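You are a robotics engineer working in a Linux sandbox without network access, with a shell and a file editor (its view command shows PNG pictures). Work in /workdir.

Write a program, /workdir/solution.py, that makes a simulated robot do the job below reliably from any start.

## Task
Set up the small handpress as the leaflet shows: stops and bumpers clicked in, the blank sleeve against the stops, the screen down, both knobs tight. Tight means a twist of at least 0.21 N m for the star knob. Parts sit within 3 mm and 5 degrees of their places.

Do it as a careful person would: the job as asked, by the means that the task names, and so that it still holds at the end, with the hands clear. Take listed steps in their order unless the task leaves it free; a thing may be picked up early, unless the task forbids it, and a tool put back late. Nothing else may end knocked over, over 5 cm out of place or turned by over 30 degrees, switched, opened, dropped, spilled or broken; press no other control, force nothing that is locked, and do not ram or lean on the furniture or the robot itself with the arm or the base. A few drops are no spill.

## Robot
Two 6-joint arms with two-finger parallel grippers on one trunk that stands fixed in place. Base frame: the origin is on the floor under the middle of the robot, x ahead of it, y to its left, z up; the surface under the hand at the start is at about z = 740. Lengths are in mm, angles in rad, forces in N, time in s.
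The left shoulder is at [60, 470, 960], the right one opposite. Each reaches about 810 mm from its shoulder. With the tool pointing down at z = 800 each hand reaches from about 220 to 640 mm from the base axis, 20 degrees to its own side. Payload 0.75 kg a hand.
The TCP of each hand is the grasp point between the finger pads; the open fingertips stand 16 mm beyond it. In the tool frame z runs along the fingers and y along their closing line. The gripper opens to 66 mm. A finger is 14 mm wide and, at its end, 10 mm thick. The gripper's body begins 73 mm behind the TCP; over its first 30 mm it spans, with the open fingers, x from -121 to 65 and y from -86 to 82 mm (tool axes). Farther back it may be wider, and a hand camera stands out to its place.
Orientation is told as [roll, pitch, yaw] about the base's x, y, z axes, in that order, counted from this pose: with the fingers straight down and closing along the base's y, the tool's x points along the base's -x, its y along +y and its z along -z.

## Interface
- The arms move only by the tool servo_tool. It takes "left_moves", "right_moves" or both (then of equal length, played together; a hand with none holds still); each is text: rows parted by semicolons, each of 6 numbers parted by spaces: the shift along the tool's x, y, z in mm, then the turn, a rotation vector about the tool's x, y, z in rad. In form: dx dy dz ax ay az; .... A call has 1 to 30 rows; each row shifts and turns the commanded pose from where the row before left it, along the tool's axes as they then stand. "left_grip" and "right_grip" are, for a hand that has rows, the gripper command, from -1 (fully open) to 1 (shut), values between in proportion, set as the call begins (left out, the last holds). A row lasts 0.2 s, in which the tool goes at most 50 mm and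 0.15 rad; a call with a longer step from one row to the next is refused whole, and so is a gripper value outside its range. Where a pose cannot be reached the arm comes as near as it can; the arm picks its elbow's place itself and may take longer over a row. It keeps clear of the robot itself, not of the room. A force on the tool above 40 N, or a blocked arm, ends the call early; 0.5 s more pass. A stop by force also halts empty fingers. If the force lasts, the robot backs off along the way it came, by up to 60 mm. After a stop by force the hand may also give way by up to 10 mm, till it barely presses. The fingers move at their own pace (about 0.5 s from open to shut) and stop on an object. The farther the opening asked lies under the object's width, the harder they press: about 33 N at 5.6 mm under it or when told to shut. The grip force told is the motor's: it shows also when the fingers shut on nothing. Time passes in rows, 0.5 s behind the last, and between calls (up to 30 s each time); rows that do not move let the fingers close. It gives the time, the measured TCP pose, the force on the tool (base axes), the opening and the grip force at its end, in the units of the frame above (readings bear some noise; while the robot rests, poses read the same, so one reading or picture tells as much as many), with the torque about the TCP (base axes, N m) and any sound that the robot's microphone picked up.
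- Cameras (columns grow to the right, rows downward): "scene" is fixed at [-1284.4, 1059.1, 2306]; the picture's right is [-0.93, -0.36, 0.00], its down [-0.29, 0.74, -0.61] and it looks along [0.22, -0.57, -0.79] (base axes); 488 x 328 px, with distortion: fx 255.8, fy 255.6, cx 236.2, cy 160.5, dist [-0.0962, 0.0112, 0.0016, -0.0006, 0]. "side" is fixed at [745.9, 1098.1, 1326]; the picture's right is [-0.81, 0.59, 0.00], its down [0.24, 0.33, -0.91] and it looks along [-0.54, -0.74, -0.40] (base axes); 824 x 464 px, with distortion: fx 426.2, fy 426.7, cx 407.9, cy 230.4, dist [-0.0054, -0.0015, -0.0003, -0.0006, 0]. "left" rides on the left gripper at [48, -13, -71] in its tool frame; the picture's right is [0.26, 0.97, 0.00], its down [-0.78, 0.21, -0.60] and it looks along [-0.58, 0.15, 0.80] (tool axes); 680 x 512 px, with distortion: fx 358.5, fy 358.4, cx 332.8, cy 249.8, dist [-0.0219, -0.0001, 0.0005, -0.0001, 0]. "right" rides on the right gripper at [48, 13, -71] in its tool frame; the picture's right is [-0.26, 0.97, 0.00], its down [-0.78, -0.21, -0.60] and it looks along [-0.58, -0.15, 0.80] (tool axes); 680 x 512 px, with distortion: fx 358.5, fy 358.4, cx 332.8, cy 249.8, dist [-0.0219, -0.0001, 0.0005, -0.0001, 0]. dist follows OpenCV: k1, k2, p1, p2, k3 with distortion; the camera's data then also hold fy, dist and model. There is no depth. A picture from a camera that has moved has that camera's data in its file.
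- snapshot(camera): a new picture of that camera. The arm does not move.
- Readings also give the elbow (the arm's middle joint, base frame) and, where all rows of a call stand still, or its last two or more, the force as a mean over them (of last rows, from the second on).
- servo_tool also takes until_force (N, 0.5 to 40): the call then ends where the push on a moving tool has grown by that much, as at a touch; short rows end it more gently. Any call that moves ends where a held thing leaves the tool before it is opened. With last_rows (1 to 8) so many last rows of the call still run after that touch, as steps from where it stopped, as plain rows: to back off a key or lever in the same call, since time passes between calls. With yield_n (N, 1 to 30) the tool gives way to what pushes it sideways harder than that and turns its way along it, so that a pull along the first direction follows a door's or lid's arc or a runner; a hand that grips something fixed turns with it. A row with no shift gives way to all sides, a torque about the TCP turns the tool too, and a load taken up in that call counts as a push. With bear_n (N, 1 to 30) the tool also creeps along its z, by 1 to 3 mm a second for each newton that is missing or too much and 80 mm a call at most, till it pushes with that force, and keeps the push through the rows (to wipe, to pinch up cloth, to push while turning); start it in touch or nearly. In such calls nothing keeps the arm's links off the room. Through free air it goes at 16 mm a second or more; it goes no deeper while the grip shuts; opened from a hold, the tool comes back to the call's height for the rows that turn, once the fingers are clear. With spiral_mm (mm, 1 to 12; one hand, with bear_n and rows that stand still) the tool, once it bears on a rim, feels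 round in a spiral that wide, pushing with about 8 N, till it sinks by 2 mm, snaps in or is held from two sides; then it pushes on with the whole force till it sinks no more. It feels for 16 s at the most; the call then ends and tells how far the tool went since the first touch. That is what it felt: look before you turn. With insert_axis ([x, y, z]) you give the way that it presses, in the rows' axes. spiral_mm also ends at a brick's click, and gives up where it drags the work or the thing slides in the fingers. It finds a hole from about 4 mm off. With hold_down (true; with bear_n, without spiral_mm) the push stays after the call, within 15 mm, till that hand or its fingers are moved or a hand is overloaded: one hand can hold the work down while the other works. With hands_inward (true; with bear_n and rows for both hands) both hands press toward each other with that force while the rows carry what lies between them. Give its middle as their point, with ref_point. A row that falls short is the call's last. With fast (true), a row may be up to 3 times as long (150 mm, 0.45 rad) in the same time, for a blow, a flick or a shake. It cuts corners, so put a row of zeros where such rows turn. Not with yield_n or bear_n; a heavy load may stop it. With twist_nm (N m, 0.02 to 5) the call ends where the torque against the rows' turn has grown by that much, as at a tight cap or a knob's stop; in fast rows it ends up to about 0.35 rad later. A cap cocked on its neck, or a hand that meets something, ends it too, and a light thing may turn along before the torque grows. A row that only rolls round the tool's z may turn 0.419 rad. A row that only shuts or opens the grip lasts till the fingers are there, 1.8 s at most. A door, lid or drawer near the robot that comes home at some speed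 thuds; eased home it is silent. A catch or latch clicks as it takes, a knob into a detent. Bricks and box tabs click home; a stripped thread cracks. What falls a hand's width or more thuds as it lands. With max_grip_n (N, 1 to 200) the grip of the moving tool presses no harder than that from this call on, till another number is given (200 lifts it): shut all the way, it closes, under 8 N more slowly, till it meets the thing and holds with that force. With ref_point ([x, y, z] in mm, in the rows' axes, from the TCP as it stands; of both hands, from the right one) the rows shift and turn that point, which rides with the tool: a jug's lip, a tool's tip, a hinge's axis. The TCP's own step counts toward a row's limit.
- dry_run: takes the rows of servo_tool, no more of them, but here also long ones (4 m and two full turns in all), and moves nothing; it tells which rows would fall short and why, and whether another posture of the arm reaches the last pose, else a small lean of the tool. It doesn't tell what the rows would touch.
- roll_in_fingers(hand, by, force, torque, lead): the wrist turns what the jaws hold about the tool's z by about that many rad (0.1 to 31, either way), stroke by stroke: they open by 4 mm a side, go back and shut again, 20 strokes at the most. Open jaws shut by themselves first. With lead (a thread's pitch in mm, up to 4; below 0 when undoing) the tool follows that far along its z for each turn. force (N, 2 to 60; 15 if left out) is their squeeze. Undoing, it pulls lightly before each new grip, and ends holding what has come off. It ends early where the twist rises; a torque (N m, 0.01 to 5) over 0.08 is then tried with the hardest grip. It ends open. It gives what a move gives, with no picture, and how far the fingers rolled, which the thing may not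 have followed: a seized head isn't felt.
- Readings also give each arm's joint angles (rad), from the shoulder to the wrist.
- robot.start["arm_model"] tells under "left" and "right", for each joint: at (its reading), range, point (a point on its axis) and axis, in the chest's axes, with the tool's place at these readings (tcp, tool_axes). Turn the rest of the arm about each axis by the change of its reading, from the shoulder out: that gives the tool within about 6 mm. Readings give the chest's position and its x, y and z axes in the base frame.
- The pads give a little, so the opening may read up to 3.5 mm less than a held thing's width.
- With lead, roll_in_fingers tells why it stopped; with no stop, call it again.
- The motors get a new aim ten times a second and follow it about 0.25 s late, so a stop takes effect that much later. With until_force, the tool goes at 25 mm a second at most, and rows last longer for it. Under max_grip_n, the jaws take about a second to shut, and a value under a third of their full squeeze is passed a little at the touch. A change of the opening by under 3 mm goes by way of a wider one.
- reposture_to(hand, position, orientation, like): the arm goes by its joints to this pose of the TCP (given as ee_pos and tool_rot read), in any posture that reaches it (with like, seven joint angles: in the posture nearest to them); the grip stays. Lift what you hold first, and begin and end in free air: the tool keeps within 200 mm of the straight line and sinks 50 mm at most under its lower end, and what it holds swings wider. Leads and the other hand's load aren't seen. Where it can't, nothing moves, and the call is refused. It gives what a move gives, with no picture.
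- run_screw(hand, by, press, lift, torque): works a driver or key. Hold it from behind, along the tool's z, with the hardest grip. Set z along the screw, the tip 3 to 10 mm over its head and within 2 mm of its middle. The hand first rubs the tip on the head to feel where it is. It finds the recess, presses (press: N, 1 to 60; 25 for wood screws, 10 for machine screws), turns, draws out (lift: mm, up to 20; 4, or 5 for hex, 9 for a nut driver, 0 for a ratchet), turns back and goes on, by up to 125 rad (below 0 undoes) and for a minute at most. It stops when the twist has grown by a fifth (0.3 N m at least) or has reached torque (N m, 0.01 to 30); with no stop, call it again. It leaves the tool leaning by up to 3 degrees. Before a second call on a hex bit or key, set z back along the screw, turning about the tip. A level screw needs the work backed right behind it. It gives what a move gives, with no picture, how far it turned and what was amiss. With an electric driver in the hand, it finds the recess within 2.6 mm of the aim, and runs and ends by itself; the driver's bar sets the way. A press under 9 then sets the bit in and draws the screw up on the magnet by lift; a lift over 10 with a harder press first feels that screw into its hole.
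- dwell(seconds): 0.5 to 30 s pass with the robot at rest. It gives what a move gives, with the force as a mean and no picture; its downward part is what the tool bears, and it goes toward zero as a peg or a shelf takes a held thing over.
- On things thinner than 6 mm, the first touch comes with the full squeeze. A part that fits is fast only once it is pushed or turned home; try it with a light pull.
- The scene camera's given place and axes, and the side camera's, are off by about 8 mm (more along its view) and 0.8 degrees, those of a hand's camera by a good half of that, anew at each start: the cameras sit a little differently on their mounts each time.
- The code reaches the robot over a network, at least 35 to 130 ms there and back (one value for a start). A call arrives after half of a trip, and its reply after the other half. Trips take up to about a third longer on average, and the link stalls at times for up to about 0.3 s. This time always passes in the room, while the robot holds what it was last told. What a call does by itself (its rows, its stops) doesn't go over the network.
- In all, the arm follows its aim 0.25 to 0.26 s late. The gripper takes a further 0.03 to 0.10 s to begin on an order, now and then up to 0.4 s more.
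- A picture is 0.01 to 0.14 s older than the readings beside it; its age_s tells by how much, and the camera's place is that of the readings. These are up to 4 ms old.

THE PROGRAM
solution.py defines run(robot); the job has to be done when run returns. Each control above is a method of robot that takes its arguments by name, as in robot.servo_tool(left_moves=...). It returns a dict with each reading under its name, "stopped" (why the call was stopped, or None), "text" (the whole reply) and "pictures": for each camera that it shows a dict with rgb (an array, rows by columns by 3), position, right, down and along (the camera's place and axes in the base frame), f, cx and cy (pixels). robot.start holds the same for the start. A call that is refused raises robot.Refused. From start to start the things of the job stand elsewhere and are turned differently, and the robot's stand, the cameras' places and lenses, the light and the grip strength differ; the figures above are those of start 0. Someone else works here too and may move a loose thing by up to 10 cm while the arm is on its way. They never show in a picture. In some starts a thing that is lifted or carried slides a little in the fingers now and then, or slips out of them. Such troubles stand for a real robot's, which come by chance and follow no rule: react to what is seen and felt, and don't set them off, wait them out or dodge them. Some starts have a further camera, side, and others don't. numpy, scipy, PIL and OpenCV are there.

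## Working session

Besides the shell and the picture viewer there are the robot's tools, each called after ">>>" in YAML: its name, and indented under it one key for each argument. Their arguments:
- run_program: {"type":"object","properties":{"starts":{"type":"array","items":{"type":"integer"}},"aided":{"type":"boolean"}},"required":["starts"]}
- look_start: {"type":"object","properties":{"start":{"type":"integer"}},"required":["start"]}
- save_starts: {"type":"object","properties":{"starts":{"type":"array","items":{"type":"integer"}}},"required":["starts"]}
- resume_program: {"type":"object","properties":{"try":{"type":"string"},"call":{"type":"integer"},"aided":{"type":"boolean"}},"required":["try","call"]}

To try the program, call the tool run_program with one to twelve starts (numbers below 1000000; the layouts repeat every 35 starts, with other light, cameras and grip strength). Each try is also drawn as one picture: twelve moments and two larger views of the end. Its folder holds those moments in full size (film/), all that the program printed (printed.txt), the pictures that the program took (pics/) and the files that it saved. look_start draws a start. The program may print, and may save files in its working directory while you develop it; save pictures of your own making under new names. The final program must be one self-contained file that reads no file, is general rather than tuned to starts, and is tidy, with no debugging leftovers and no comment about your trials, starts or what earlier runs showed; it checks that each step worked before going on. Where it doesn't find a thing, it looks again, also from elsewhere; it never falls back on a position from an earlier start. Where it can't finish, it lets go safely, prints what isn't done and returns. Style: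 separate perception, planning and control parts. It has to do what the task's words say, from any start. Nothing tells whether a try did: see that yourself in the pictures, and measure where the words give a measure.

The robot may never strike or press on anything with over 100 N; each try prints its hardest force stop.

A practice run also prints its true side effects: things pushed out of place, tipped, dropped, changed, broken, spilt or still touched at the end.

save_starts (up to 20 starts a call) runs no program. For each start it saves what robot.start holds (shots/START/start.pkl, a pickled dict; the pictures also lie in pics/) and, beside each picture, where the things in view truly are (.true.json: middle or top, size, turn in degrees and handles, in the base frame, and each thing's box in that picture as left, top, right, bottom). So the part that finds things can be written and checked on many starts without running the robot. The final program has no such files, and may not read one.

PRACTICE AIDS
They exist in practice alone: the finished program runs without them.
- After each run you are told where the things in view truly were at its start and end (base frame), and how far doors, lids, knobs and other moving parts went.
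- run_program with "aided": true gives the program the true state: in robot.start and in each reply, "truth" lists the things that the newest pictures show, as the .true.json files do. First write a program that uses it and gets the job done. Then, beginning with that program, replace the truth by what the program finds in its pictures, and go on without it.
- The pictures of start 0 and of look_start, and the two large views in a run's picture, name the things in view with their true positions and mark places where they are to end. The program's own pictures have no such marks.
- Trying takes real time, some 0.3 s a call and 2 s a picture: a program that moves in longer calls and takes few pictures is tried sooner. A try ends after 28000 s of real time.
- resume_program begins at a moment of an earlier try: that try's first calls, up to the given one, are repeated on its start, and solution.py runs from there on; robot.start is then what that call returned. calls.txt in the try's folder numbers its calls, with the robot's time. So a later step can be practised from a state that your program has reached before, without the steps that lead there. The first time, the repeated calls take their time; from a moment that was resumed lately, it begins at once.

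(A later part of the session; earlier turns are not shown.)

```bash
cd /workdir; cat src/40_planning.py
```

```text
# ----------------------------------------------------------------------------
# Planning: room for the hands
# ----------------------------------------------------------------------------

def skin(solid, step):
    """Points along the lines between the corners of a solid."""
    points = np.concatenate([np.linspace(a, b, int(np.linalg.norm(b - a) / step) + 2)
                             for a, b in itertools.combinations(solid.corners, 2)])
    points = points[solid.distance(points) > -0.1]
    kept = list(solid.corners)
    for point in points:
        if np.linalg.norm(kept - point, axis=1).min() > 0.7 * step:
            kept.append(point)
    return np.array(kept)


TIP_SKIN = skin(FINGER_END, 6)
FINGER_SKIN = np.concatenate([TIP_SKIN, skin(FINGER[1], 12), skin(FINGER[2], 22)])
BODY_SKIN = np.concatenate([skin(solid, step) for solid, step in zip(BODY, (20, 20, 15, 45))])


def finger_points(opening, points=FINGER_SKIN):
    """Points on both fingers, in the tool's frame."""
    return np.concatenate([(points + Y * opening / 2) * [1, side, 1] for side in (1, -1)])


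def body_points(arm):
    return BODY_SKIN * [1, -arm.side, 1]


def hand_points(arm, opening):
    return np.r_[body_points(arm), finger_points(opening)]


def hand_gap(A, B):
    """How far two open hands stay from each other, with the wide berth that the robot gives them."""
    points = np.r_[BODY_SKIN[::3], finger_points(FULL_OPENING)[::6],
                   list(itertools.product((-121, -30, 65), (-86, 0, 86), (-73, -103)))]
    return cKDTree(carry(A, points)).query(carry(B, points))[0].min()


def carry_each(poses, points):
    """Points carried by each of several poses."""
    poses = poses.astype(np.float32)
    return (poses[:, :3, :3] @ points.T.astype(np.float32) + poses[:, :3, 3:]).swapaxes(1, 2)


class Ground:
    """A map of the heights of all that stands on the table, in cells of a millimetre."""

    CORNER, SIZE = np.array([120, -800]), (780, 1600)
    MARGINS = (0, 1, 2, 4, 7, 12)

    def __init__(self, things, table):
        self.table, heights = table, np.full(self.SIZE, table, np.float32)
        for thing in things:
            for solid in thing.shape.solids:
                corners = carry(thing.pose, solid.corners)[:, :2] - self.CORNER
                low = np.clip(np.floor(corners.min(0)).astype(int), 0, self.SIZE)
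                high = np.clip(np.ceil(corners.max(0)).astype(int) + 1, 0, self.SIZE)
                window = heights[low[0]:high[0], low[1]:high[1]]
                normals = solid.normals @ thing.pose[:3, :3].T
                cells = np.moveaxis(np.indices(window.shape), 0, -1) + low + self.CORNER
                left = solid.limits + normals @ thing.place - cells @ normals[:, :2].T
                up = normals[:, 2] > -1e-6
                top = (left[..., up] / np.maximum(normals[up, 2], 1e-6)).min(-1)
                bottom = (left[..., ~up] / normals[~up, 2]).max(-1)
                window[...] = np.where(top >= bottom, np.maximum(window, top), window)
        self.maps = [cv2.dilate(heights, np.ones((2 * m + 1, 2 * m + 1), np.uint8)).ravel() for m in self.MARGINS]

    def cells(self, points):
        row, column = ((points[..., k] + (0.5 - int(self.CORNER[k]))).astype(np.int32) for k in (0, 1))
        return row * self.SIZE[1] + column

    def heights(self, points, margin=0):
        return self.maps[self.MARGINS.index(margin)].take(self.cells(points), mode="clip")

    def headrooms(self, points, margins):
        """How high sets of points stay over everything within each of some margins around them."""
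        cells, z = self.cells(points), np.ascontiguousarray(points[..., 2])
        return [(z - self.maps[self.MARGINS.index(m)].take(cells, mode="clip")).min(-1) for m in margins]

    def headroom(self, points, margin=0):
        return self.headrooms(points, [margin])[0]


def heading_to(arm, spot):
    return np.arctan2(*(spot - arm.chain.shoulder)[1::-1])


def strain(arm, tools):
    """How awkward poses are for an arm; infinite where it cannot reach them or rise from them."""
    q, allowed = arm.reach(tools)
    allowed = allowed & arm.reach(pose(20 * Z) @ tools)[1]
    hand = carry_each(tools, np.concatenate([solid.corners for solid in BODY]) * [1, -arm.side, 1])
    room = (hand[..., 0] - TRUNK - 14 * (np.abs(hand[..., 1]) > 380)).min(-1)
    cost = sum(5.0 * (np.abs(q - bad).max(-1) < 0.2) for bad in arm.shunned) + 2 / np.maximum(room, 2)
    q = np.moveaxis(q, -1, 0)
    cost += (0.2 / (q[2] - 0.45)) ** 2 + (0.25 / q[4]) ** 2 + (q[3] / 2.2) ** 4 + (q[5] / 2.8) ** 4
    return np.where(allowed & (room > 0), cost, np.inf)


def body_crowding(arm, tools, ground):
    """How tight poses are for a hand's body; infinite where it would touch something."""
    room = ground.headroom(carry_each(tools, body_points(arm)), 4)
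    return np.where(room > 2, 4 / np.maximum(room, 2), np.inf)


def finger_crowding(tools, points, openings, ground):
    """How high fingers at several poses and openings stay over the ground, and over what is near them."""
    spread = (tools[:, :3, 1] * openings[:, None] / 2).astype(np.float32)[:, None]
    return np.minimum(*(ground.headrooms(carry_each(tools, points * [1, side, 1]) + side * spread, (0, 1, 2, 4, 7))
                        for side in (1, -1)))


# ----------------------------------------------------------------------------
# Planning: grasps
# ----------------------------------------------------------------------------

PAD = np.array([FINGERTIP + (x, 0, -up) for up in np.arange(0, 24, 0.5) for x in np.linspace(-7, 7, 15)])
OVER = pose(R=rot(X * np.pi))


class Grasp:
    """A pose of the tool in a thing's frame, with the width between the pads there."""

    def __init__(self, spot, heading, tilt, width, tip, cost=0.0, below=False, rough=False):
        """The pads close on a spot, across the heading; their tips reach down to z = tip.

        From below, the hand comes from the thing's underside and tip is the height that they reach up to.
        A rough grasp does not lie flat on the thing's faces, and only serves to bring it to a stage.
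        """
        axes, side = tool_axes(heading, tilt), OVER if below else np.eye(4)
        spot, tip = carry(side, spot), -tip if below else tip
        pad = PAD @ axes.T
        lift = tip - pad[:, 2].min()
        touch = pad[pad[:, 2] + lift < max(2 * spot[2] - tip, tip + 3)].mean(0)
        self.tool = side @ pose(np.r_[spot[:2] - touch[:2], lift], axes)
        self.width, self.tilt, self.below, self.rough = width, tilt, below, rough
        self.cost = cost + 0.6 * tilt ** 2
        self.slack = max(3.3, 1.1 * (spot[2] - tip))    # how far the thing may slide out before the grasp is rough

    def on_twin(self, T):
        """This grasp on a twin of the thing, whose pose in the thing's frame is T."""
        grasp = copy.copy(self)
        grasp.tool = T @ self.tool
        return grasp

    def as_held(self, T):
        """This grasp as it has come out, with the thing at T in the tool's frame; small errors are passed over."""
        held, error = copy.copy(self), T @ self.tool
        if np.linalg.norm(carry(error, FINGERTIP) - FINGERTIP) > 4 or np.linalg.norm(rotvec(error)) > 0.07:
            held.tool = inverse(T)
        held.cost, held.rough = 0.0, self.rough or self.has_slid(T)
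        return held

    def has_slid(self, T):
        """Is little of the thing left between the pads, with it at T in the tool's frame?"""
        drawn = carry(inverse(T), FINGERTIP)[2] - carry(self.tool, FINGERTIP)[2]
        return drawn * (-1 if self.below else 1) > self.slack


@functools.cache
def grasps_for(kind):
    """The ways to hold a thing; those that its symmetry adds are left out."""
    tilts, slight = np.arange(-35, 61, 5) * DEG, np.arange(-20, 41, 10) * DEG
    half, quarter = np.pi, np.pi / 2
    if kind is PLATEN:
        return [Grasp((0, 0, 5), 0, tilt, 50, 2) for tilt in tilts]
    if kind is SLEEVE:
        return ([Grasp((0, 0, 1), 0, tilt, 44, -2 - abs(tilt)) for tilt in tilts]
                + [Grasp((0, 0, 1), 0, tilt, 44, 0, 6) for tilt in tilts])
    if kind in (STOP, BUMPER):
        head, stem = (22, 7.8) if kind is STOP else (20, 9.6)
        return ([Grasp((0, 0, 1.5), 0, tilt, head, tip, cost) for tilt in tilts for tip, cost in ((-1.5, 0), (0.5, 0.7))]
                + [Grasp((0, 0, -5.5), 0, tilt, stem, -3, below=True) for tilt in slight])
    if kind is SCREEN:
        return [Grasp((0, y, 12), heading, tilt, 22, 4) for y in (-69, 69) for heading in (0, half) for tilt in tilts]
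    if kind is JAW:
        return ([Grasp((x, 0, 4.8), heading, tilt, 42, 1.8, abs(x - 3) / 15)
                 for x in (-6, 3, 11) for heading in (0, half) for tilt in tilts]
                + [Grasp((3.1, 0, 4.8), heading, tilt, 36.3, 1.8, 0.3)
                   for heading in (quarter, -quarter) for tilt in tilts]
                + [Grasp((3.1, 0, 4.5), heading + askew, tilt, (width + 12 * abs(np.sin(askew))) / np.cos(askew), 1.5,
                         2 + 10 * abs(askew), rough=True)
                   for heading, width in ((0, 42), (half, 42), (quarter, 36.3), (-quarter, 36.3))
                   for askew in np.array([-24, -12, 12, 24]) * DEG for tilt in tilts[1::2]]
                + [Grasp((3, 0, 3.5), heading, tilt, 42, 6.5, below=True) for heading in (0, half) for tilt in slight])
    if kind is KNOB:
        return ([Grasp((0, 0, 17), 0, tilt, 31.5, 11) for tilt in tilts]
                + [Grasp((0, 0, 4), 0, tilt, 15, 7, below=True) for tilt in slight])
    if kind is TRAY:
        return ([Grasp((28, y, 6), heading, tilt, 20, 2.5, abs(y) / 100)
                 for y in (-35, 0, 30, 55) for heading in (quarter, -quarter) for tilt in tilts[::2]]
                + [Grasp((x, 104, 8), heading, tilt, 16, 3, 2)
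                   for x in (-110, -50, 10, 70) for heading in (0, half) for tilt in tilts[::2]])
    return [Grasp((x, 0, 62), 0, tilt, 18, 52, abs(x) / 40) for x in (-25, 0, 25) for tilt in tilts]


class Hold:
    """An arm's grasp on a thing in a given pose, how wide the fingers open there, and how far it can turn."""

    def __init__(self, arm, grasp, T, opening, arc=0.0):
        self.arm, self.grasp, self.pose, self.opening, self.arc = arm, grasp, T, opening, arc

    @property
    def tool(self):
        return self.pose @ self.grasp.tool


class Access:
    """What it costs each arm to take or leave a thing with each grasp, at the best of some poses."""

    SPARES = ((2.5, 2.5), (4, 1.3), (6.5, 0.6), (10, 0.2), (15, 0.0))   # room beside each pad, and its price
    NEARNESS = np.array([3.0, 1.0, 0.5, 0.15])      # the price of passing within 1, 2, 4 and 7 mm of something

    def __init__(self, arms, grasps, poses, ground, drop=0.0):
        """With drop, the thing may be let go that much above the poses."""
        self.arms, self.grasps, self.poses = arms, grasps, np.array(poses)
        tools = self.poses @ np.array([grasp.tool for grasp in grasps])[:, None]
        costs = np.full((len(arms), *tools.shape[:2]), np.inf)
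        self.openings = np.zeros(tools.shape[:2])
        g, k = np.nonzero((np.abs(tools[..., 2, 1]) < 0.36) & (tools[..., 2, 2] < -0.3))
        strains = np.array([strain(arm, tools[g, k]) for arm in arms])
        usable = np.isfinite(strains).any(0)
        g, k, strains = g[usable], k[usable], strains[:, usable]
        tools, widths = tools[g, k], np.array([grasp.width for grasp in grasps])[g]
        slopes, shut = np.abs(tools[:, 2, 1]), finger_crowding(tools, TIP_SKIN, widths, ground)
        fingers, rises, index = np.full(len(g), np.inf), np.zeros(len(g)), np.flatnonzero(shut[0] > 0.6 - drop)
        for spare, price in self.SPARES:
            opening = np.minimum(widths[index] + 2 * spare, FULL_OPENING)
            room = np.minimum(shut[:, index], finger_crowding(tools[index], FINGER_SKIN, opening, ground))
            rise = np.maximum(0.6 - room[0], 0.0)
            cost = price + self.NEARNESS @ (room[1:] + rise < 0) + 0.1 * rise + 2 * slopes[index]
            better = (rise <= drop) & (spare > 1 + 8 * slopes[index]) & (cost < fingers[index])
            chosen = index[better]
            fingers[chosen], rises[chosen] = cost[better], rise[better]
            self.openings[g[chosen], k[chosen]] = opening[better]
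            index = index[rise <= drop]
        tools[:, 2, 3] += rises
        for a, arm in enumerate(arms):
            index = np.flatnonzero(np.isfinite(strains[a] + fingers))
            costs[a, g[index], k[index]] = strains[a, index] + fingers[index] + body_crowding(arm, tools[index], ground)
        self.table, self.costs, self.best = costs, costs.min(2), costs.argmin(2)
        self.arcs = np.zeros(self.costs.shape)

    def for_turning(self, enough, least=0.6):
        """With poses that go round once: prefer wide clockwise arcs, and begin at their start."""
        count = len(self.poses)
        step, best = 2 * np.pi / count, np.full(self.costs.shape, np.inf)
        worst = self.table
        for length in range(1, int(enough / step) + 1):
            worst = np.maximum(worst, np.roll(self.table, length, 2))
            starts = 0.4 * worst + 0.8 * self.table + 2.5 * (enough - length * step)
            better = (starts.min(2) < best) & (length * step > least)
            best[better], self.best[better] = starts.min(2)[better], starts.argmin(2)[better]
            self.arcs[better] = length * step
        self.costs = best
        return self

    def hold(self, a, g):
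        k = self.best[a, g]
        return Hold(self.arms[a], self.grasps[g], self.poses[k], self.openings[g, k], self.arcs[a, g])

    def cheapest(self):
        """The best hold of all, if there is any."""
        costs = self.costs + [grasp.cost for grasp in self.grasps]
        return self.hold(*np.unravel_index(costs.argmin(), costs.shape)) if np.isfinite(costs.min()) else None


class InHand(Access):
    """The access to a thing that an arm holds already, with the last of the grasps."""

    def __init__(self, arms, grasps, arm):
        self.arms, self.grasps = arms, grasps
        self.costs = np.full((len(arms), len(grasps)), np.inf)
        self.costs[arms.index(arm), -1] = 0.0

    def hold(self, a, g):
        return None


class Leg:
    """One carry: the hold that takes a thing and the one that leaves it, at a stage or at its seat."""

    def __init__(self, cost, take=None, leave=None, staged=False):
        self.cost, self.take, self.leave, self.staged = cost, take, leave, staged


def cheapest_leg(grasps, takes, leaves, weight=1.0):
    """The best way from one access to another, in one hand or handed from below to the other hand."""
    own = np.array([grasp.cost for grasp in grasps])
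    costs = takes.costs + weight * leaves.costs + own
    best = np.unravel_index(costs.argmin(), costs.shape)
    if np.isfinite(costs[best]):
        return Leg(costs[best], takes.hold(*best), leaves.hold(*best))
    below, tilts = np.array([(grasp.below, grasp.tilt) for grasp in grasps]).T
    across = np.array([grasp.width for grasp in grasps]) < 40
    gives = np.where(below > 0, takes.costs + 3 * own, np.inf)
    gets = np.where((below == 0) & across & (np.abs(tilts) < 0.62), weight * leaves.costs + 3 * own, np.inf)[::-1]
    giver = (gives.min(1) + gets.min(1)).argmin()
    cost = gives[giver].min() + gets[giver].min() + 3
    if not np.isfinite(cost):
        return Leg(np.inf)
    return Leg(cost, takes.hold(giver, gives[giver].argmin()), leaves.hold(1 - giver, gets[giver].argmin()))


def stages_for(kind, bed, ground):
    """The free places on the press where a thing can be put down to be grasped anew, each with its twins."""
    quarter = np.pi / 2
    if kind is PLATEN:
        spots = [level(-15, 92, 0), level(-15, -40, 0), level(*SLOT, 12)]
    elif kind is SLEEVE:
        spots = [level(*SLOT, 12)]
    elif kind in (STOP, BUMPER):
        spots = [level(x, y, STEM) for x, y in ((-105, -38), (-60, -38), (45, -45), (-150, -90), (-115, 98), (-55, 92))]
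    elif kind is KNOB:
        spots = ([SCREEN_SEAT @ level(x, y, 20) for x, y in ((-149, 0), (-149, -60), (-149, 60), (-60, -69), (-60, 69))]
                 + [level(x, -90, 0) for x in (-150, 50)])
    elif kind is JAW:
        spots = [SCREEN_SEAT @ level(x, y, 20, yaw) @ pose((-14, 0, 0)) for x, y, yaw in (
            (-138, 0, 0), (-138, 38, 0), (-138, -38, 0), (-160, 0, 2 * quarter), (128, 0, 2 * quarter),
            *[(x, side * y, turn * side * quarter) for x in (-95, 20) for side in (1, -1)
              for y, turn in ((58, -1), (80, 1))])]
    else:
        spots = []
    return [kind.twins(bed @ spot) for spot in spots
            if ground.headroom(carry(bed @ spot, kind.shape.edges[:, 0]), 1) > -2.5]


def plan_leg(arms, thing, bed, seat, ground, detour):
    """The first leg of the best way for a thing to its seat, straight or by way of one or two stages."""
    kind, holders = thing.kind, [arm for arm in arms if arm.held is thing]
    grasps = grasps_for(kind) + [arm.style.as_held(arm.grasp) for arm in holders]
    takes = InHand(arms, grasps, *holders) if holders else Access(arms, grasps, kind.twins(thing.pose), ground, 1.0)
    if not np.isfinite(takes.costs.min()):
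        return Leg(np.inf)
    if kind is KNOB:
        leaves = Access(arms, grasps, kind.twins(bed @ seat, 48), ground).for_turning(1.1)
    else:
        leaves = Access(arms, grasps, kind.twins(bed @ seat), ground, kind.drop)
    leaves.costs[:, [grasp.rough for grasp in grasps]] = np.inf
    best = cheapest_leg(grasps, takes, leaves, 1.5)
    if best.cost <= takes.costs.min() + 1.5 * leaves.costs.min() + detour + 1:
        return best
    stages = [Access(arms, grasps, stage, ground, 1.5) for stage in stages_for(kind, bed, ground)]
    last = [cheapest_leg(grasps, stage, leaves, 1.5).cost for stage in stages]
    for stage, onward in zip(stages, last):
        onward = min(onward, *(cheapest_leg(grasps, stage, other).cost + detour + cost
                               for other, cost in zip(stages, last)))
        leg = cheapest_leg(grasps, takes, stage)
        if leg.cost + detour + onward < best.cost:
            best = Leg(leg.cost + detour + onward, leg.take, leg.leave, True)
    return best


def plan_meeting(giver, taker, kind, grasp):
    """A pose in the air for the thing that one hand holds from below, and its twin for the other hand's grasp."""
    along = rot(-X * taker.side * np.pi / 2)
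    poses = np.array([pose((x, y, 1000), rot(Z * swing) @ rot(X * rise) @ along @ rot(Z * roll))
                      for x, y in ((380, 0), (430, 0), (340, 0)) for swing in (0, 0.35, -0.35)
                      for rise in (0, 0.35, -0.35) for roll in np.arange(12) * np.pi / 6])
    gives = inverse(giver.grasp)
    twins = [twin for twin in kind.twins(np.eye(4)) if abs((twin @ grasp.tool)[:3, 1] @ gives[:3, 1]) < 0.3]
    if not twins:
        raise Failure(f"the {kind.name} cannot be handed over")
    costs = np.array([strain(giver, poses @ gives) + strain(taker, poses @ twin @ grasp.tool)
                      + 3 * (1 + gives[:3, 2] @ (twin @ grasp.tool)[:3, 2]) for twin in twins])
    t, k = np.unravel_index(costs.argmin(), costs.shape)
    if not np.isfinite(costs[t, k]):
        raise Failure("the hands cannot meet")
    return poses[k], twins[t]


def plan_set_aside(arm, bed, ground):
    """A pose of the tool at which the held thing is back where it came from, or else on a free spot of the bed."""
    tools = [] if arm.source is None else [arm.source @ inverse(arm.grasp), arm.source @ arm.style.tool]
    tools = np.array(tools + [pose(spot, tool_axes(heading_to(arm, spot), tilt * DEG))
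                              for tilt in (15, 35) for spot in carry(bed, raised(SPARE_SPOTS, 20))])
    points = np.r_[carry(arm.grasp, arm.held.shape.edges[:, 0]), finger_points(min(arm.opening + 8, FULL_OPENING))]
    tools[:, 2, 3] += 0.5 - ground.headroom(carry_each(tools, points))
    costs = strain(arm, tools) + body_crowding(arm, tools, ground) + 3 * np.arange(len(tools))
    if not np.isfinite(costs.min()):
        raise Failure(f"there is no place to put the {arm.held.kind.name} down")
    return tools[costs.argmin()]


# ----------------------------------------------------------------------------
# Planning: making room, pressing and looking
# ----------------------------------------------------------------------------

STUD_REACH = 665.0      # how far from a shoulder a knob is easy to turn
HOOK_GAP = 6.0          # between the fingers and the wall by which they are to pull the bed
LEEWAY = 41.0           # how far the bed or the tray may end from where it stood


def free_way(board, way, ground):
    """How far the bed or the tray may slide along a direction, over a ground without it and what it carries."""
    edges = board.shape.edges
    front = raised(carry(board.pose, edges[edges[:, 3] @ board.pose[:3, :3].T @ way > 0.2, 0])[:, :2], ground.table + 3)
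    lengths = np.arange(150.0)
    astray = np.linalg.norm((board.place - board.home + lengths[:, None] * way)[:, :2], axis=1)
    barred = (astray > LEEWAY) & (np.gradient(astray) > 0)
    barred |= ground.headroom(front + (lengths[:, None, None] + 9) * way) < 0
    return max(np.r_[barred, True].argmax() - 1, 0)


def plan_pull(arms, bed, ground):
    """How far to pull the bed toward the robot, where its studs lie too far away."""
    shoulders = np.array([arm.chain.shoulder for arm in arms])
    spans, most = carry(bed.pose, raised(STUDS, 0))[:, None] - shoulders, free_way(bed, -X, ground)
    return next((way for way in range(most)
                 if np.linalg.norm((spans - way * X)[..., :2], axis=2).min(1).max() < STUD_REACH), most)


def grasp_cost(arms, kind, T, ground):
    grasps = grasps_for(kind)
    return (Access(arms, grasps, kind.twins(T), ground, 1.0).costs + [grasp.cost for grasp in grasps]).min()


def plan_tray_shift(arms, thing, tray, things, table):
    """A shift of the tray after which a thing on it or beside it can be grasped; None if there is none."""
    ground, best = Ground([other for other in things if not tray.carries(other)], table), (np.inf, None)
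    for angle in np.array([0, 25, -25, 50, -50, 90, -90]) * DEG:
        way = rot(Z * angle) @ -X
        shift = way * free_way(tray, way, ground)
        if np.linalg.norm(shift) > 10:
            moved = {other: Thing(other.kind, shifted(other.pose, shift * tray.carries(other))) for other in things}
            cost = grasp_cost(arms, thing.kind, moved.pop(thing).pose, Ground(moved.values(), table)) + abs(angle)
            best = min(best, (cost, shift), key=lambda option: option[0])
    return best[1]


def plan_push(arms, thing, ground):
    """An arm, a pose of its shut fingertips beside a thing, and a shift that takes it where it is easier to grasp."""
    outline, fingers, options = carry(thing.pose, thing.shape.edges[:, 0]), finger_points(0), []
    floor, middle = outline[:, 2].min(), outline.mean(0)
    for way, length in itertools.product(raised(circle(1, count=12), 0), (25, 50)):
        stages = np.linspace(0, length, 6)[:, None, None] * way
        if ground.headroom(outline + stages[1:]).min() < -2.5 or middle[0] + length * way[0] < WORKSPACE[0, 0] + 55:
            continue
        merit = min(grasp_cost(arms, thing.kind, shifted(thing.pose, length * way), ground), 15) + length / 25
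        for arm in arms:
            tools = np.array([pose(middle, tool_axes(heading_to(arm, middle) + aside, tilt, roll)) @ pose(-FINGERTIP)
                              for aside in (0, 0.5, -0.5) for tilt in np.arange(0, 71, 10) * DEG for roll in (0, 1.57)])
            tools[:, 2, 3] += floor + 2.5 - carry_each(tools, fingers)[..., 2].min(1)
            points = carry_each(tools, fingers)
            ahead = np.where(points[..., 2] < outline[:, 2].max() + 2, points @ way, -np.inf).max(1)
            tools[:, :3, 3] += np.outer((outline @ way).min() - 3 - ahead, way)
            costs = merit + np.max([strain(arm, poses) + body_crowding(arm, poses, ground)
                                    + np.where(ground.headroom(carry_each(poses, fingers), 1) > 0.5, 0, np.inf)
                                    for poses in (pose(stage[0]) @ tools for stage in stages)], 0)
            options.append((costs.min(), arm, tools[costs.argmin()], (length + 3) * way))
    cost, *push = min(options, key=lambda option: option[0], default=[np.inf])
    if not np.isfinite(cost):
        raise Failure(f"the {thing.kind.name} lies where no hand can get at it")
    return push


def fingertips_on(spot, axes):
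    """The pose of the tool at which the lowest part of its shut fingers is on a spot."""
    points = finger_points(0, FINGER_END.corners) @ axes.T
    lowest = points[:, 2].min()
    return pose(spot - np.r_[points[points[:, 2] < lowest + 1, :2].mean(0), lowest], axes)


def cheapest_pose(options, ground, margin, depth=0.0):
    """The easiest of some options (arm, pose, cost) for shut fingers, which may seem to sink in by a depth."""
    best = np.inf, None, None
    for arm, T, cost in options:
        room = ground.headrooms(carry(T, finger_points(0)), (margin, 4))
        cost += strain(arm, T[None])[0] + body_crowding(arm, T[None], ground)[0] + (room[1] < -depth)
        if room[0] > -depth and cost < best[0]:
            best = cost, arm, T
    return best[1:]


def plan_hook(arms, bed, ground):
    """An arm and a pose for its shut fingers in the bed's recess or notch, from which they can pull the bed nearer."""
    toward, options = -np.sign(bed[0, 0]), []
    for arm, (middle, half) in itertools.product(arms, ((RECESS, 126.5), (NOTCH, 20.0))):
        spot = carry(bed, (middle[0] + (half - 10 - HOOK_GAP) * toward, middle[1], -6))
        heading = heading_to(arm, spot)
        for tilt, across in itertools.product(np.arange(0, 45, 5) * DEG, (-np.pi / 2, np.pi / 2)):
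            T = fingertips_on(spot, tool_axes(heading, tilt, heading + across))
            options.append((arm, shifted(T, (spot - carry(T, FINGERTIP)) * [1, 1, 0]), 3 * tilt ** 2))
    return cheapest_pose(options, ground, 1)


def plan_touch(arms, spot, ground):
    """An arm and a pose in which its shut fingertips rest on a spot, over a ground without the thing that is there."""
    arm, T = cheapest_pose([(arm, fingertips_on(spot, tool_axes(heading_to(arm, spot), tilt, roll)), 2 * tilt ** 2 + roll)
                            for arm in arms for tilt in np.arange(0, 60, 5) * DEG for roll in (0, np.pi / 2)],
                           ground, 2, 1.5)
    if arm is None:
        raise Failure("no hand can press there")
    return arm, T


def plan_view(arm, spot, distance, elevation, swing, ground, other):
    """A free pose of the tool from which its camera looks at a spot about as asked; None if there is none."""
    heading = heading_to(arm, spot) + swing
    changes = np.array(list(itertools.product((0, 30, 60, 100, 150, 220), (0, -0.2, 0.2, -0.4, -0.6), (0, -0.4, 0.4))))
    cameras = [pose(spot, tool_axes(heading + aside, 54 * DEG - elevation - higher) @ arm.eye.mount[:3, :3])
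               @ pose(-(distance + farther) * Z) for farther, higher, aside in changes]
    tools = np.array(cameras) @ inverse(arm.eye.mount)
    costs = 0.3 * strain(arm, tools) + np.abs(changes) @ (0.01, 2, 1)
    costs[ground.headroom(carry_each(tools, hand_points(arm, FULL_OPENING)[::3]), 12) < 25] = np.inf
    for k in np.argsort(costs)[:np.isfinite(costs).sum()]:
        if min(hand_gap(tools[k], other), hand_gap(tools[k], shifted(other, -40 * Z))) > 25:
            return tools[k]
    return None
```

```bash
cd /workdir; cat src/50_control.py src/52_moves.py
```

```text
# ----------------------------------------------------------------------------
# Control: the arms
# ----------------------------------------------------------------------------

SUBSETS = np.array(list(itertools.product((0.0, 1.0), repeat=6))[1:])


class Arm:
    """What an arm reads, and where its motors were last told to go."""

    JERK = np.array([1.4, 2.2, 2.8, 2.8, 2.8, 2.4]) * 1e-3  # scatter of where a joint comes to rest
    SAG = np.array([0, -19, -7, 2, 0, 0]) * 1e-3            # aim less angle, in the middle of the play
    STIFFNESS = np.array([100, 350, 350, 25, 60, 20]) * 1e3  # N mm per rad

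    def __init__(self, name, start):
        self.name = name
        self.side = 1 if name == "left" else -1
        self.chain = Chain(start["arm_model"][name], np.array(start["chest position"]))
        self.read(start)
        self.eye = Eye(self.chain, start["pictures"][name], self.q)
        self.aim = self.q.copy()
        self.play = np.array([1.2, 13, 5, 2, 3, 2]) * 1e-3     # lag of a joint behind its aim, from friction
        self.sag = self.SAG.copy()
        self.lean = np.zeros(6)     # the side of the play on which each joint is
        self.astray = False         # is the record of the aim in doubt?
        self.held, self.grasp, self.style = None, None, None    # a thing, its pose in the tool's frame, its Grasp
        self.source = None          # where that thing lay before
        self.shunned = []           # joint angles near which something has gone wrong

    def refined(self, q, told):
        """The joint readings, made finer by a reading of the tool's pose."""
        weight = np.array([10, 10, 10, 2000, 2000, 2000.0])
        rows = self.chain.jacobian(q, told[:3, 3]) * weight[:, None]
        miss = twist_between(self.chain.forward(q), told) * weight
        return q + np.linalg.solve(rows.T @ rows + np.eye(6) * 2e5, rows.T @ miss)

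    def read(self, reply):
        axes = Rotation.from_euler("xyz", reply[self.name + "_tool_rot"]).as_matrix() @ DOWN
        q = np.array(reply[self.name + "_joint angles"])[Chain.JOINTS]
        self.q = self.refined(q, pose(reply[self.name + "_ee_pos"], axes))
        self.opening = reply[self.name + "_gripper_width"]
        self.squeeze = reply[self.name + "_finger_force"]
        self.force = np.array(reply.get(self.name + "_mean force", reply[self.name + "_wrist_force"]))
        self.torque = np.array(reply[self.name + "_ft_torque"])

    @property
    def tool(self):
        return self.eye.tool(self.q)

    def is_empty(self):
        """Have the fingers lost what they held?"""
        return self.opening < 0.45 * self.style.width

    def reach(self, T, margin=0.0):
        """The joint readings at which the tool truly has a pose, and whether they are allowed."""
        q = self.chain.solve(T) - self.eye.offsets
        low = np.maximum(self.chain.low + 0.05, [-4, -4, 0.56, -4, 0.15, -4]) + margin
        return q, np.all((q > low) & (q < self.chain.high - [0.05, 0, 0.05, 0.05, 0.05, 0.05] - margin), -1)

    def solve(self, T, margin=0.0):
        q, allowed = self.reach(T, margin)
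        return q if allowed else None

    def aims(self, path):
        """Aims that lead the joints along a path in spite of their friction."""
        aims, before = [], self.q
        for q in path:
            self.lean = np.where(np.abs(q - before) > 3e-4, np.sign(q - before), self.lean)
            aims.append(q + self.sag + self.lean * self.play)
            before = q
        return aims

    def rates(self, point):
        """Shift of a point of the tool, and the tool's turn, per joint."""
        return self.chain.jacobian(self.q + self.eye.offsets, carry(self.tool, point))

    def load(self, force, point):
        """How far the aims must lie beyond the joints for a point of the tool to exert a force."""
        return force @ self.rates(point)[:3] / self.STIFFNESS

    def trim(self, T, point, lever, height=1.0):
        """The joint steps that bring a point of the tool nearest to where it is at pose T, and the error now.

        Joints move in little jerks, so those with a long lever are spared for small errors.
        Turns count at the given lever, errors along the shoulder's arc with the weight height.
        """
        rows, weight = self.rates(point), np.diag([1.0, 1.0, 1.0, lever, lever, lever])
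        arc = unit(rows[:3, 1])
        weight[:3, :3] -= (1 - height) * np.outer(arc, arc)
        miss = weight @ np.r_[carry(T, point) - carry(self.tool, point), twist_between(self.tool, T)[3:]]
        rows = weight @ rows * SUBSETS[:, None]
        steps = np.linalg.solve(rows.swapaxes(1, 2) @ rows + 300 * np.eye(6), (miss @ rows)[..., None])[..., 0]
        costs = (np.sum((np.einsum("nij,nj->ni", rows, steps) - miss) ** 2, 1)
                 + 0.6 * np.sum((rows * self.JERK) ** 2, (1, 2)) + 300 * np.sum(steps ** 2, 1))
        return steps[costs.argmin()], np.linalg.norm(miss)

    def learn(self, before):
        """After a move through free air: where does the play lie now?"""
        lag = self.aim - self.q
        surprise = ((self.q - before) * self.lean > 0.002) * (lag - self.lean * self.play - self.sag)
        self.play = np.clip(self.play + 0.12 * self.lean * np.clip(surprise, -0.008, 0.008), 0, 0.03)
        sag = np.clip(self.sag + 0.3 * np.clip(surprise, -0.015, 0.015), lag - self.play - 0.007,
                      lag + self.play + 0.007)
        self.sag = np.clip(sag, self.SAG - 0.018, self.SAG + 0.018)


class Rig:
    """Both arms, and the calls that move them."""

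    ROW_SHIFT, ROW_TURN, ROWS = 48.0, 0.145, 30

    def __init__(self, robot):
        self.robot = robot
        self.sounds = []
        self.left, self.right = self.arms = [Arm(name, robot.start) for name in HANDS]
        for arm in self.arms:
            self.sync(arm)

    def other(self, arm):
        return self.right if arm is self.left else self.left

    def call(self, control, **arguments):
        try:
            return getattr(self.robot, control)(**arguments)
        except self.robot.Refused as refusal:
            for arm in self.arms:
                arm.aim, arm.astray = arm.q + arm.sag, True
            raise Failure(f"the robot refused a move ({refusal})") from None

    def heard(self, sound):
        return any(sound in line for line in self.sounds)

    def take_in(self, reply):
        for arm in self.arms:
            arm.read(reply)
            if arm.held:
                arm.held.pose = arm.tool @ arm.grasp
        self.reply = reply
        self.sounds += [line for line in reply["text"].splitlines() if line.startswith("heard")]
        return reply["stopped"]

    def sync(self, arm):
        """Tie the record of an arm's aim to its true command again, without moving it."""
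        arm.aim, arm.lean, arm.astray = arm.q + arm.sag, np.zeros(6), False
        T = arm.chain.forward(arm.aim)
        angles = Rotation.from_matrix(T[:3, :3] @ DOWN).as_euler("xyz")
        with contextlib.suppress(Failure):
            self.take_in(self.call("reposture_to", hand=arm.name, position=T[:3, 3].tolist(),
                                   orientation=angles.tolist(), like=np.insert(arm.q, 2, 0).tolist()))

    def send(self, aims, openings=None, **options):
        """Play joint aims, one list for each arm that moves. Returns why it stopped early, if it did."""
        arms = list(aims)
        steps = [[arm.aim for arm in arms]]
        for goals in zip(*aims.values()):
            starts = steps[-1]
            twists = np.array([twist_between(arm.chain.forward(a), arm.chain.forward(b))
                               for arm, a, b in zip(arms, starts, goals)])
            count = int(max(np.linalg.norm(twists[:, :3], axis=1).max() / self.ROW_SHIFT,
                            np.linalg.norm(twists[:, 3:], axis=1).max() / self.ROW_TURN) * 1.02) + 1
            steps += [[a + (b - a) * (i + 1) / count for a, b in zip(starts, goals)] for i in range(count)]
        for first in range(0, len(steps) - 1, self.ROWS):
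            chunk, call = steps[first:first + self.ROWS + 1], dict(options)
            for k, arm in enumerate(arms):
                poses = [arm.chain.forward(step[k]) for step in chunk]
                rows = [inverse(a) @ b for a, b in zip(poses, poses[1:])]
                call[arm.name + "_moves"] = ";".join(
                    " ".join(f"{x:.6f}" for x in (*row[:3, 3], *rotvec(row))) for row in rows)
                arm.aim = chunk[-1][k]
                if openings and arm in openings:
                    call[arm.name + "_grip"] = float(np.clip(1 - 2 * openings[arm] / FULL_OPENING, -1, 1))
            stopped = self.take_in(self.call("servo_tool", **call))
            if stopped:
                for arm in arms:
                    arm.aim, arm.lean, arm.astray = arm.q + arm.sag, np.zeros(6), True
            for arm in arms:
                if arm.held and arm.is_empty():
                    lost, arm.held = arm.held, None
                    raise Failure(f"the {lost.kind.name} slipped from the fingers")
            if stopped and "left the tool" in stopped:
                raise Failure("the fingers lost their hold")
            if stopped:
                return stopped
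        return None

    def follow(self, paths, openings=None, rest=0, **options):
        """Move through free air along paths of joint readings."""
        for arm in paths:
            if arm.astray:
                self.sync(arm)
        length = max(map(len, paths.values())) + rest
        before = {arm: arm.q for arm in paths}
        aims = {arm: arm.aims(list(path) + [path[-1]] * (length - len(path))) for arm, path in paths.items()}
        stopped = self.send(aims, openings, **options)
        for arm, path in paths.items():
            if not stopped and np.abs(arm.q - path[-1]).max() > 0.04:
                stopped = self.send({arm: [arm.aim] * 3})
            if np.abs(arm.q - path[-1]).max() > 0.07:
                stopped, arm.astray = stopped or "held back", True
            if not stopped:
                arm.learn(before[arm])
        return stopped

    def nudge(self, arm, step):
        """Move joints by small steps. A step too small to overcome their sticking starts from farther back."""
        before, arm.lean = arm.q, np.sign(step)
        short = (step != 0) & (np.abs(step) < 1.5 * arm.JERK)
        goal = arm.q + step + arm.sag + arm.lean * arm.play
        back = np.where(short, arm.q + arm.sag - arm.lean * (arm.play + 3 * arm.JERK), goal)
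        self.send({arm: [back, back, goal] if short.any() else [goal]})
        arm.learn(before)

    def settle(self, arm, T, point=FINGERTIP, tolerance=0.8, lever=50.0, height=1.0, tries=5):
        """Correct the tool's pose till a point of it is where it belongs. Returns the error left."""
        for attempt in range(tries + 1):
            step, error = arm.trim(T, point, lever, height)
            if error < tolerance or attempt == tries:
                return error
            self.nudge(arm, step)

    def sweep(self, arm, goal, pace=1.0, start=None):
        """A straight path of the joints, in as few rows as the pace allows."""
        start = arm.q if start is None else start
        poses = [arm.chain.forward(q) for q in np.linspace(start, goal, 7)]
        twists = np.array([twist_between(a, b) for a, b in zip(poses, poses[1:])])
        rows = 6 * max(np.linalg.norm(twists[:, :3], axis=1).max() / self.ROW_SHIFT,
                       np.linalg.norm(twists[:, 3:], axis=1).max() / self.ROW_TURN)
        return list(np.linspace(start, goal, int(1.08 * rows / pace) + 2)[1:])

    def look(self, arm):
        picture = self.robot.snapshot(camera=arm.name)["pictures"][arm.name]
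        arm.q = arm.refined(arm.q, camera_pose(picture) @ inverse(arm.eye.told_mount))
        if arm.held:
            arm.held.pose = arm.tool @ arm.grasp
        return View(arm.eye, picture, arm.q, arm.opening)


# ----------------------------------------------------------------------------
# Control: moving about among the things
# ----------------------------------------------------------------------------

PARKED = np.array([0.0, -0.25, 2.05, 0.0, 1.35, 0.0])
WAIST, SHOULDER = np.eye(6)[:2]
WIGGLE = np.array([3, 0, 5, 5, 5, 0]) * 1e-3    # about as much as the joints' friction takes up


def blend(A, B, share):
    return nudged(A, share * twist_between(A, B))


class Mover:
    """Moves the hands among the things on the table."""

    def __init__(self, rig, scene):
        self.rig, self.scene = rig, scene

    def ground(self, *without):
        return Ground([thing for thing in self.scene.things if thing not in without], self.scene.table)

    @staticmethod
    def joints(arm, T):
        q = arm.solve(T, -0.1)
        if q is None:
            raise Failure(f"a pose is out of the {arm.name} arm's reach")
        return q

    @staticmethod
    def above(arm, T, height):
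        """Joints for a pose over T, drawn in toward the shoulder where the reach asks for that."""
        inward = unit((arm.chain.shoulder - T[:3, 3]) * [1, 1, 0])
        for back in (0, 5, 10, 20, 40, -20, -50):
            q = arm.solve(shifted(T, height * Z + back * inward), -0.1)
            if q is not None:
                return q
        raise Failure(f"the {arm.name} arm cannot rise from a pose")

    def straight(self, arm, A, B, step):
        twist = twist_between(A, B)
        count = int(max(np.linalg.norm(twist[:3]), 250 * np.linalg.norm(twist[3:])) / step) + 1
        return [self.joints(arm, blend(A, B, (i + 1) / count)) for i in range(count)]

    def run(self, arm, path, opening=None, rest=0):
        stopped = self.rig.follow({arm: path}, None if opening is None else {arm: opening}, rest)
        if stopped:
            arm.shunned.append(path[-1])
            raise Failure(f"the {arm.name} arm was {stopped}")

    def line(self, arm, T, step=12.0, opening=None, rest=0):
        """Go straight to a pose through free air; step is the way per row."""
        self.run(arm, self.straight(arm, arm.tool, T, step), opening, rest)

    def travel(self, arm, goal, opening=None, rest=0):
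        """Go to a pose: up, across and down, as high as the things on the way ask."""
        ground, start = self.ground(arm.held), arm.tool
        points = hand_points(arm, arm.opening if opening is None else opening)[::2]
        if arm.held:
            points = np.r_[points, carry(arm.grasp, arm.held.shape.edges[:, 0])]
        pace = 0.6 if arm.held else 1.0
        for height in np.arange(min(start[2, 3], goal[2, 3]), 1150, 20):
            rise, fall = ([self.above(arm, T, h) for h in np.linspace(0, max(height - T[2, 3], 0), 1 + int(
                np.ceil(max(height - T[2, 3], 0) / (36 * pace))))] for T in (start, goal))
            across = self.rig.sweep(arm, fall[-1], pace, rise[-1])
            checked = [rise[-1], *across]
            checked += [(a + b) / 2 for a, b in zip(checked, across)]
            if all(ground.headroom(carry(arm.eye.tool(q), points), 12) > 18 for q in checked):
                return self.run(arm, rise[1:] + across + fall[-2::-1], opening, rest)
        raise Failure(f"the {arm.name} arm finds no free way")

    def park(self, arm):
        if np.abs(arm.q - PARKED).max() > 0.2:
            self.travel(arm, arm.eye.tool(PARKED))

    def rise(self, arm, height, step=10.0, rest=0):
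        self.line(arm, arm.eye.tool(self.above(arm, arm.tool, height)), step, rest=rest)

    def hover(self, arm, T, distance, opening):
        """A free pose near T from which the hand's camera sees what the fingers reach at T."""
        ground, points = self.ground(), hand_points(arm, opening)[::2]
        for share in (1.0, 0.6, 0.3):
            S = shifted(T, distance * unit((1 - share) * Z - share * T[:3, 2]))
            if arm.solve(S) is not None and ground.headroom(carry(S, points), 12) > 18:
                return S
        return arm.eye.tool(self.above(arm, T, distance))

    def grip(self, arm, opening, force=200):
        self.rig.send({arm: [arm.aim]}, {arm: opening}, max_grip_n=force)

    def bear(self, arm, poses, force, point, **options):
        """Follow poses while a point of the tool exerts a force."""
        load = arm.load(force, point)
        return self.rig.send({arm: [aim + load for aim in arm.aims([self.joints(arm, T) for T in poses])]}, **options)

    def drag(self, arm, shift):
        """Shift the tool against the friction of what it pulls, and ease off. Returns how far it came."""
        start, length, way = arm.tool, np.linalg.norm(shift), unit(shift)
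        force, came = 4 * way, np.zeros(3)
        while came @ way < length - 2.5 and np.linalg.norm(force) < 36:
            goal = (came @ way + min(8, 0.6 * (length - came @ way))) * way
            aim = self.joints(arm, shifted(start, goal)) + arm.sag + arm.load(force, FINGERTIP)
            if self.rig.send({arm: [aim] * 2}):
                break
            came, before = carry(arm.tool, FINGERTIP) - carry(start, FINGERTIP), came
            aside = came - (came @ way) * way
            lag = (goal - came) @ way
            force = force + way * (3.0 if (came - before) @ way < 0.3 else np.clip(0.4 * lag, -3, 2)) - 0.3 * aside
            log("   drag", came, force)
        self.rig.sync(arm)
        return carry(arm.tool, FINGERTIP) - carry(start, FINGERTIP)

    @staticmethod
    def swung(arm, T, point, height):
        """The pose from which the shoulder alone lowers a point of the tool by a height to where it is at T."""
        q = Mover.joints(arm, T)
        return arm.eye.tool(q - SHOULDER * height / np.linalg.norm((carry(T, point) - arm.chain.shoulder)[:2]))

    def lower(self, arm, point, way, force, wiggle=1.0):
        """Lower the tool by the shoulder, so that it does not stray, and bear down. Returns how far it sank."""
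        start, load = carry(arm.tool, point), arm.load(-force * Z, point)
        still = arm.q + arm.sag + SHOULDER * arm.play
        down = SHOULDER * way / -arm.rates(point)[2, 1]
        aims = [still + share * down + share ** 2 * load for share in ((0.3, 0.7, 1) if way else (1,))]
        if wiggle:
            aims += [aims[-1] + wiggle * WIGGLE * [a, 0, b, -a, b, 0] for a, b in ((1, 0), (0, 1), (-1, 0), (0, -1), (0, 0))]
        arm.lean = SHOULDER.copy()
        self.rig.send({arm: aims})
        return start[2] - carry(arm.tool, point)[2]

    def seek(self, arm, T, point, sight, depth, force, capture, taps, test=None):
        """Tap round the place where a point of the tool touches at pose T, till it sinks by a depth or passes a test.

        A picture tells that place least well along its line of sight; the height of the touches makes up for that.
        Without a test, the first tap goes wide on purpose, to learn that height.
        """
        centre = carry(T, point)
        places = np.indices((49, 49)).reshape(2, -1).T * 0.25 - 6

        def here():
            return carry(arm.tool, point) - centre

        def caught(offset):
            return np.exp(-(np.sum((places - offset[..., None, :]) ** 2, -1) / capture ** 2) ** 2)

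        catches, untried = caught(places), np.ones(len(places))
        heights, drift = [], np.zeros(2)
        for tap in range(taps):
            probing, surface = not (heights or test), np.median(heights or [0.0])
            shift = sight[:2] * surface * sight[2] / (sight[2] ** 2 + 0.15)
            squared = np.sum((places - np.multiply.outer((0.1, 0.55, 1.0), shift)[:, None]) ** 2, -1)
            belief = untried * np.sum(np.exp(-squared / 2) + 0.08 * np.exp(-squared / 10), 0)
            if probing:
                belief = caught(4.5 * unit(T[:2, 1]))
            chances = catches @ belief
            goal = self.swung(arm, shifted(T, np.r_[places[chances.argmax()] - drift, surface]), point, 5.0)
            if here()[2] < surface + 3:
                self.rig.nudge(arm, SHOULDER * (surface + 5 - here()[2]) / arm.rates(point)[2, 1])
            for attempt in range(8):
                arc = arm.rates(point)[:3, 1]
                landing = (here() + arc * (surface - here()[2]) / arc[2])[:2]
                if caught(landing + drift) @ belief > (0.05 if probing else 0.7 - 0.06 * attempt) * chances.max():
                    break
                self.rig.nudge(arm, arm.trim(goal, point, 40.0, 0.3)[0])
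            sank = self.lower(arm, point, max(here()[2] - surface, 0.1), force)
            trace, deep = [here()], surface - depth - 1.8 * probing
            while sank > 0.3 and here()[2] > deep:
                sank = self.lower(arm, point, 0, force)
                trace.append(here())
            log("  tap", tap, attempt, places[chances.argmax()], landing, *trace[:1], *trace[1:][-1:])
            if test() if test else here()[2] <= deep:
                log("  found", arm.held.kind.name, arm.name, tap, here(), "%.2f" % surface, sight)
                return True
            if trace[-1][2] > 8:
                break
            untried *= 1 - 0.8 * caught(np.array([landing, *np.array(trace)[:, :2]])).max(0)
            drift += 0.3 * (np.clip(trace[0][:2] - landing, -1, 1) - drift)
            heights.append(max(trace[-1][2], -3.0))
        return False

    def is_tied(self, arm, point):
        """Does a point of the tool stay where it is under a light pull, upward and toward the robot's side?"""
        q, start, rates = arm.q, carry(arm.tool, point), arm.rates(point)
        step = WAIST * -10 * np.sign(rates[0, 0]) / np.linalg.norm(rates[:3, 0]) + SHOULDER * 3.5 / rates[2, 1]
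        self.rig.send({arm: arm.aims([q + step / 2, q + step, q + step])})
        moved = carry(arm.tool, point) - start
        log("   tied?", moved)
        if np.linalg.norm(moved[:2]) > 4:
            return False
        arm.lean = np.zeros(6)
        self.rig.send({arm: [q + arm.sag]})
        return True
```

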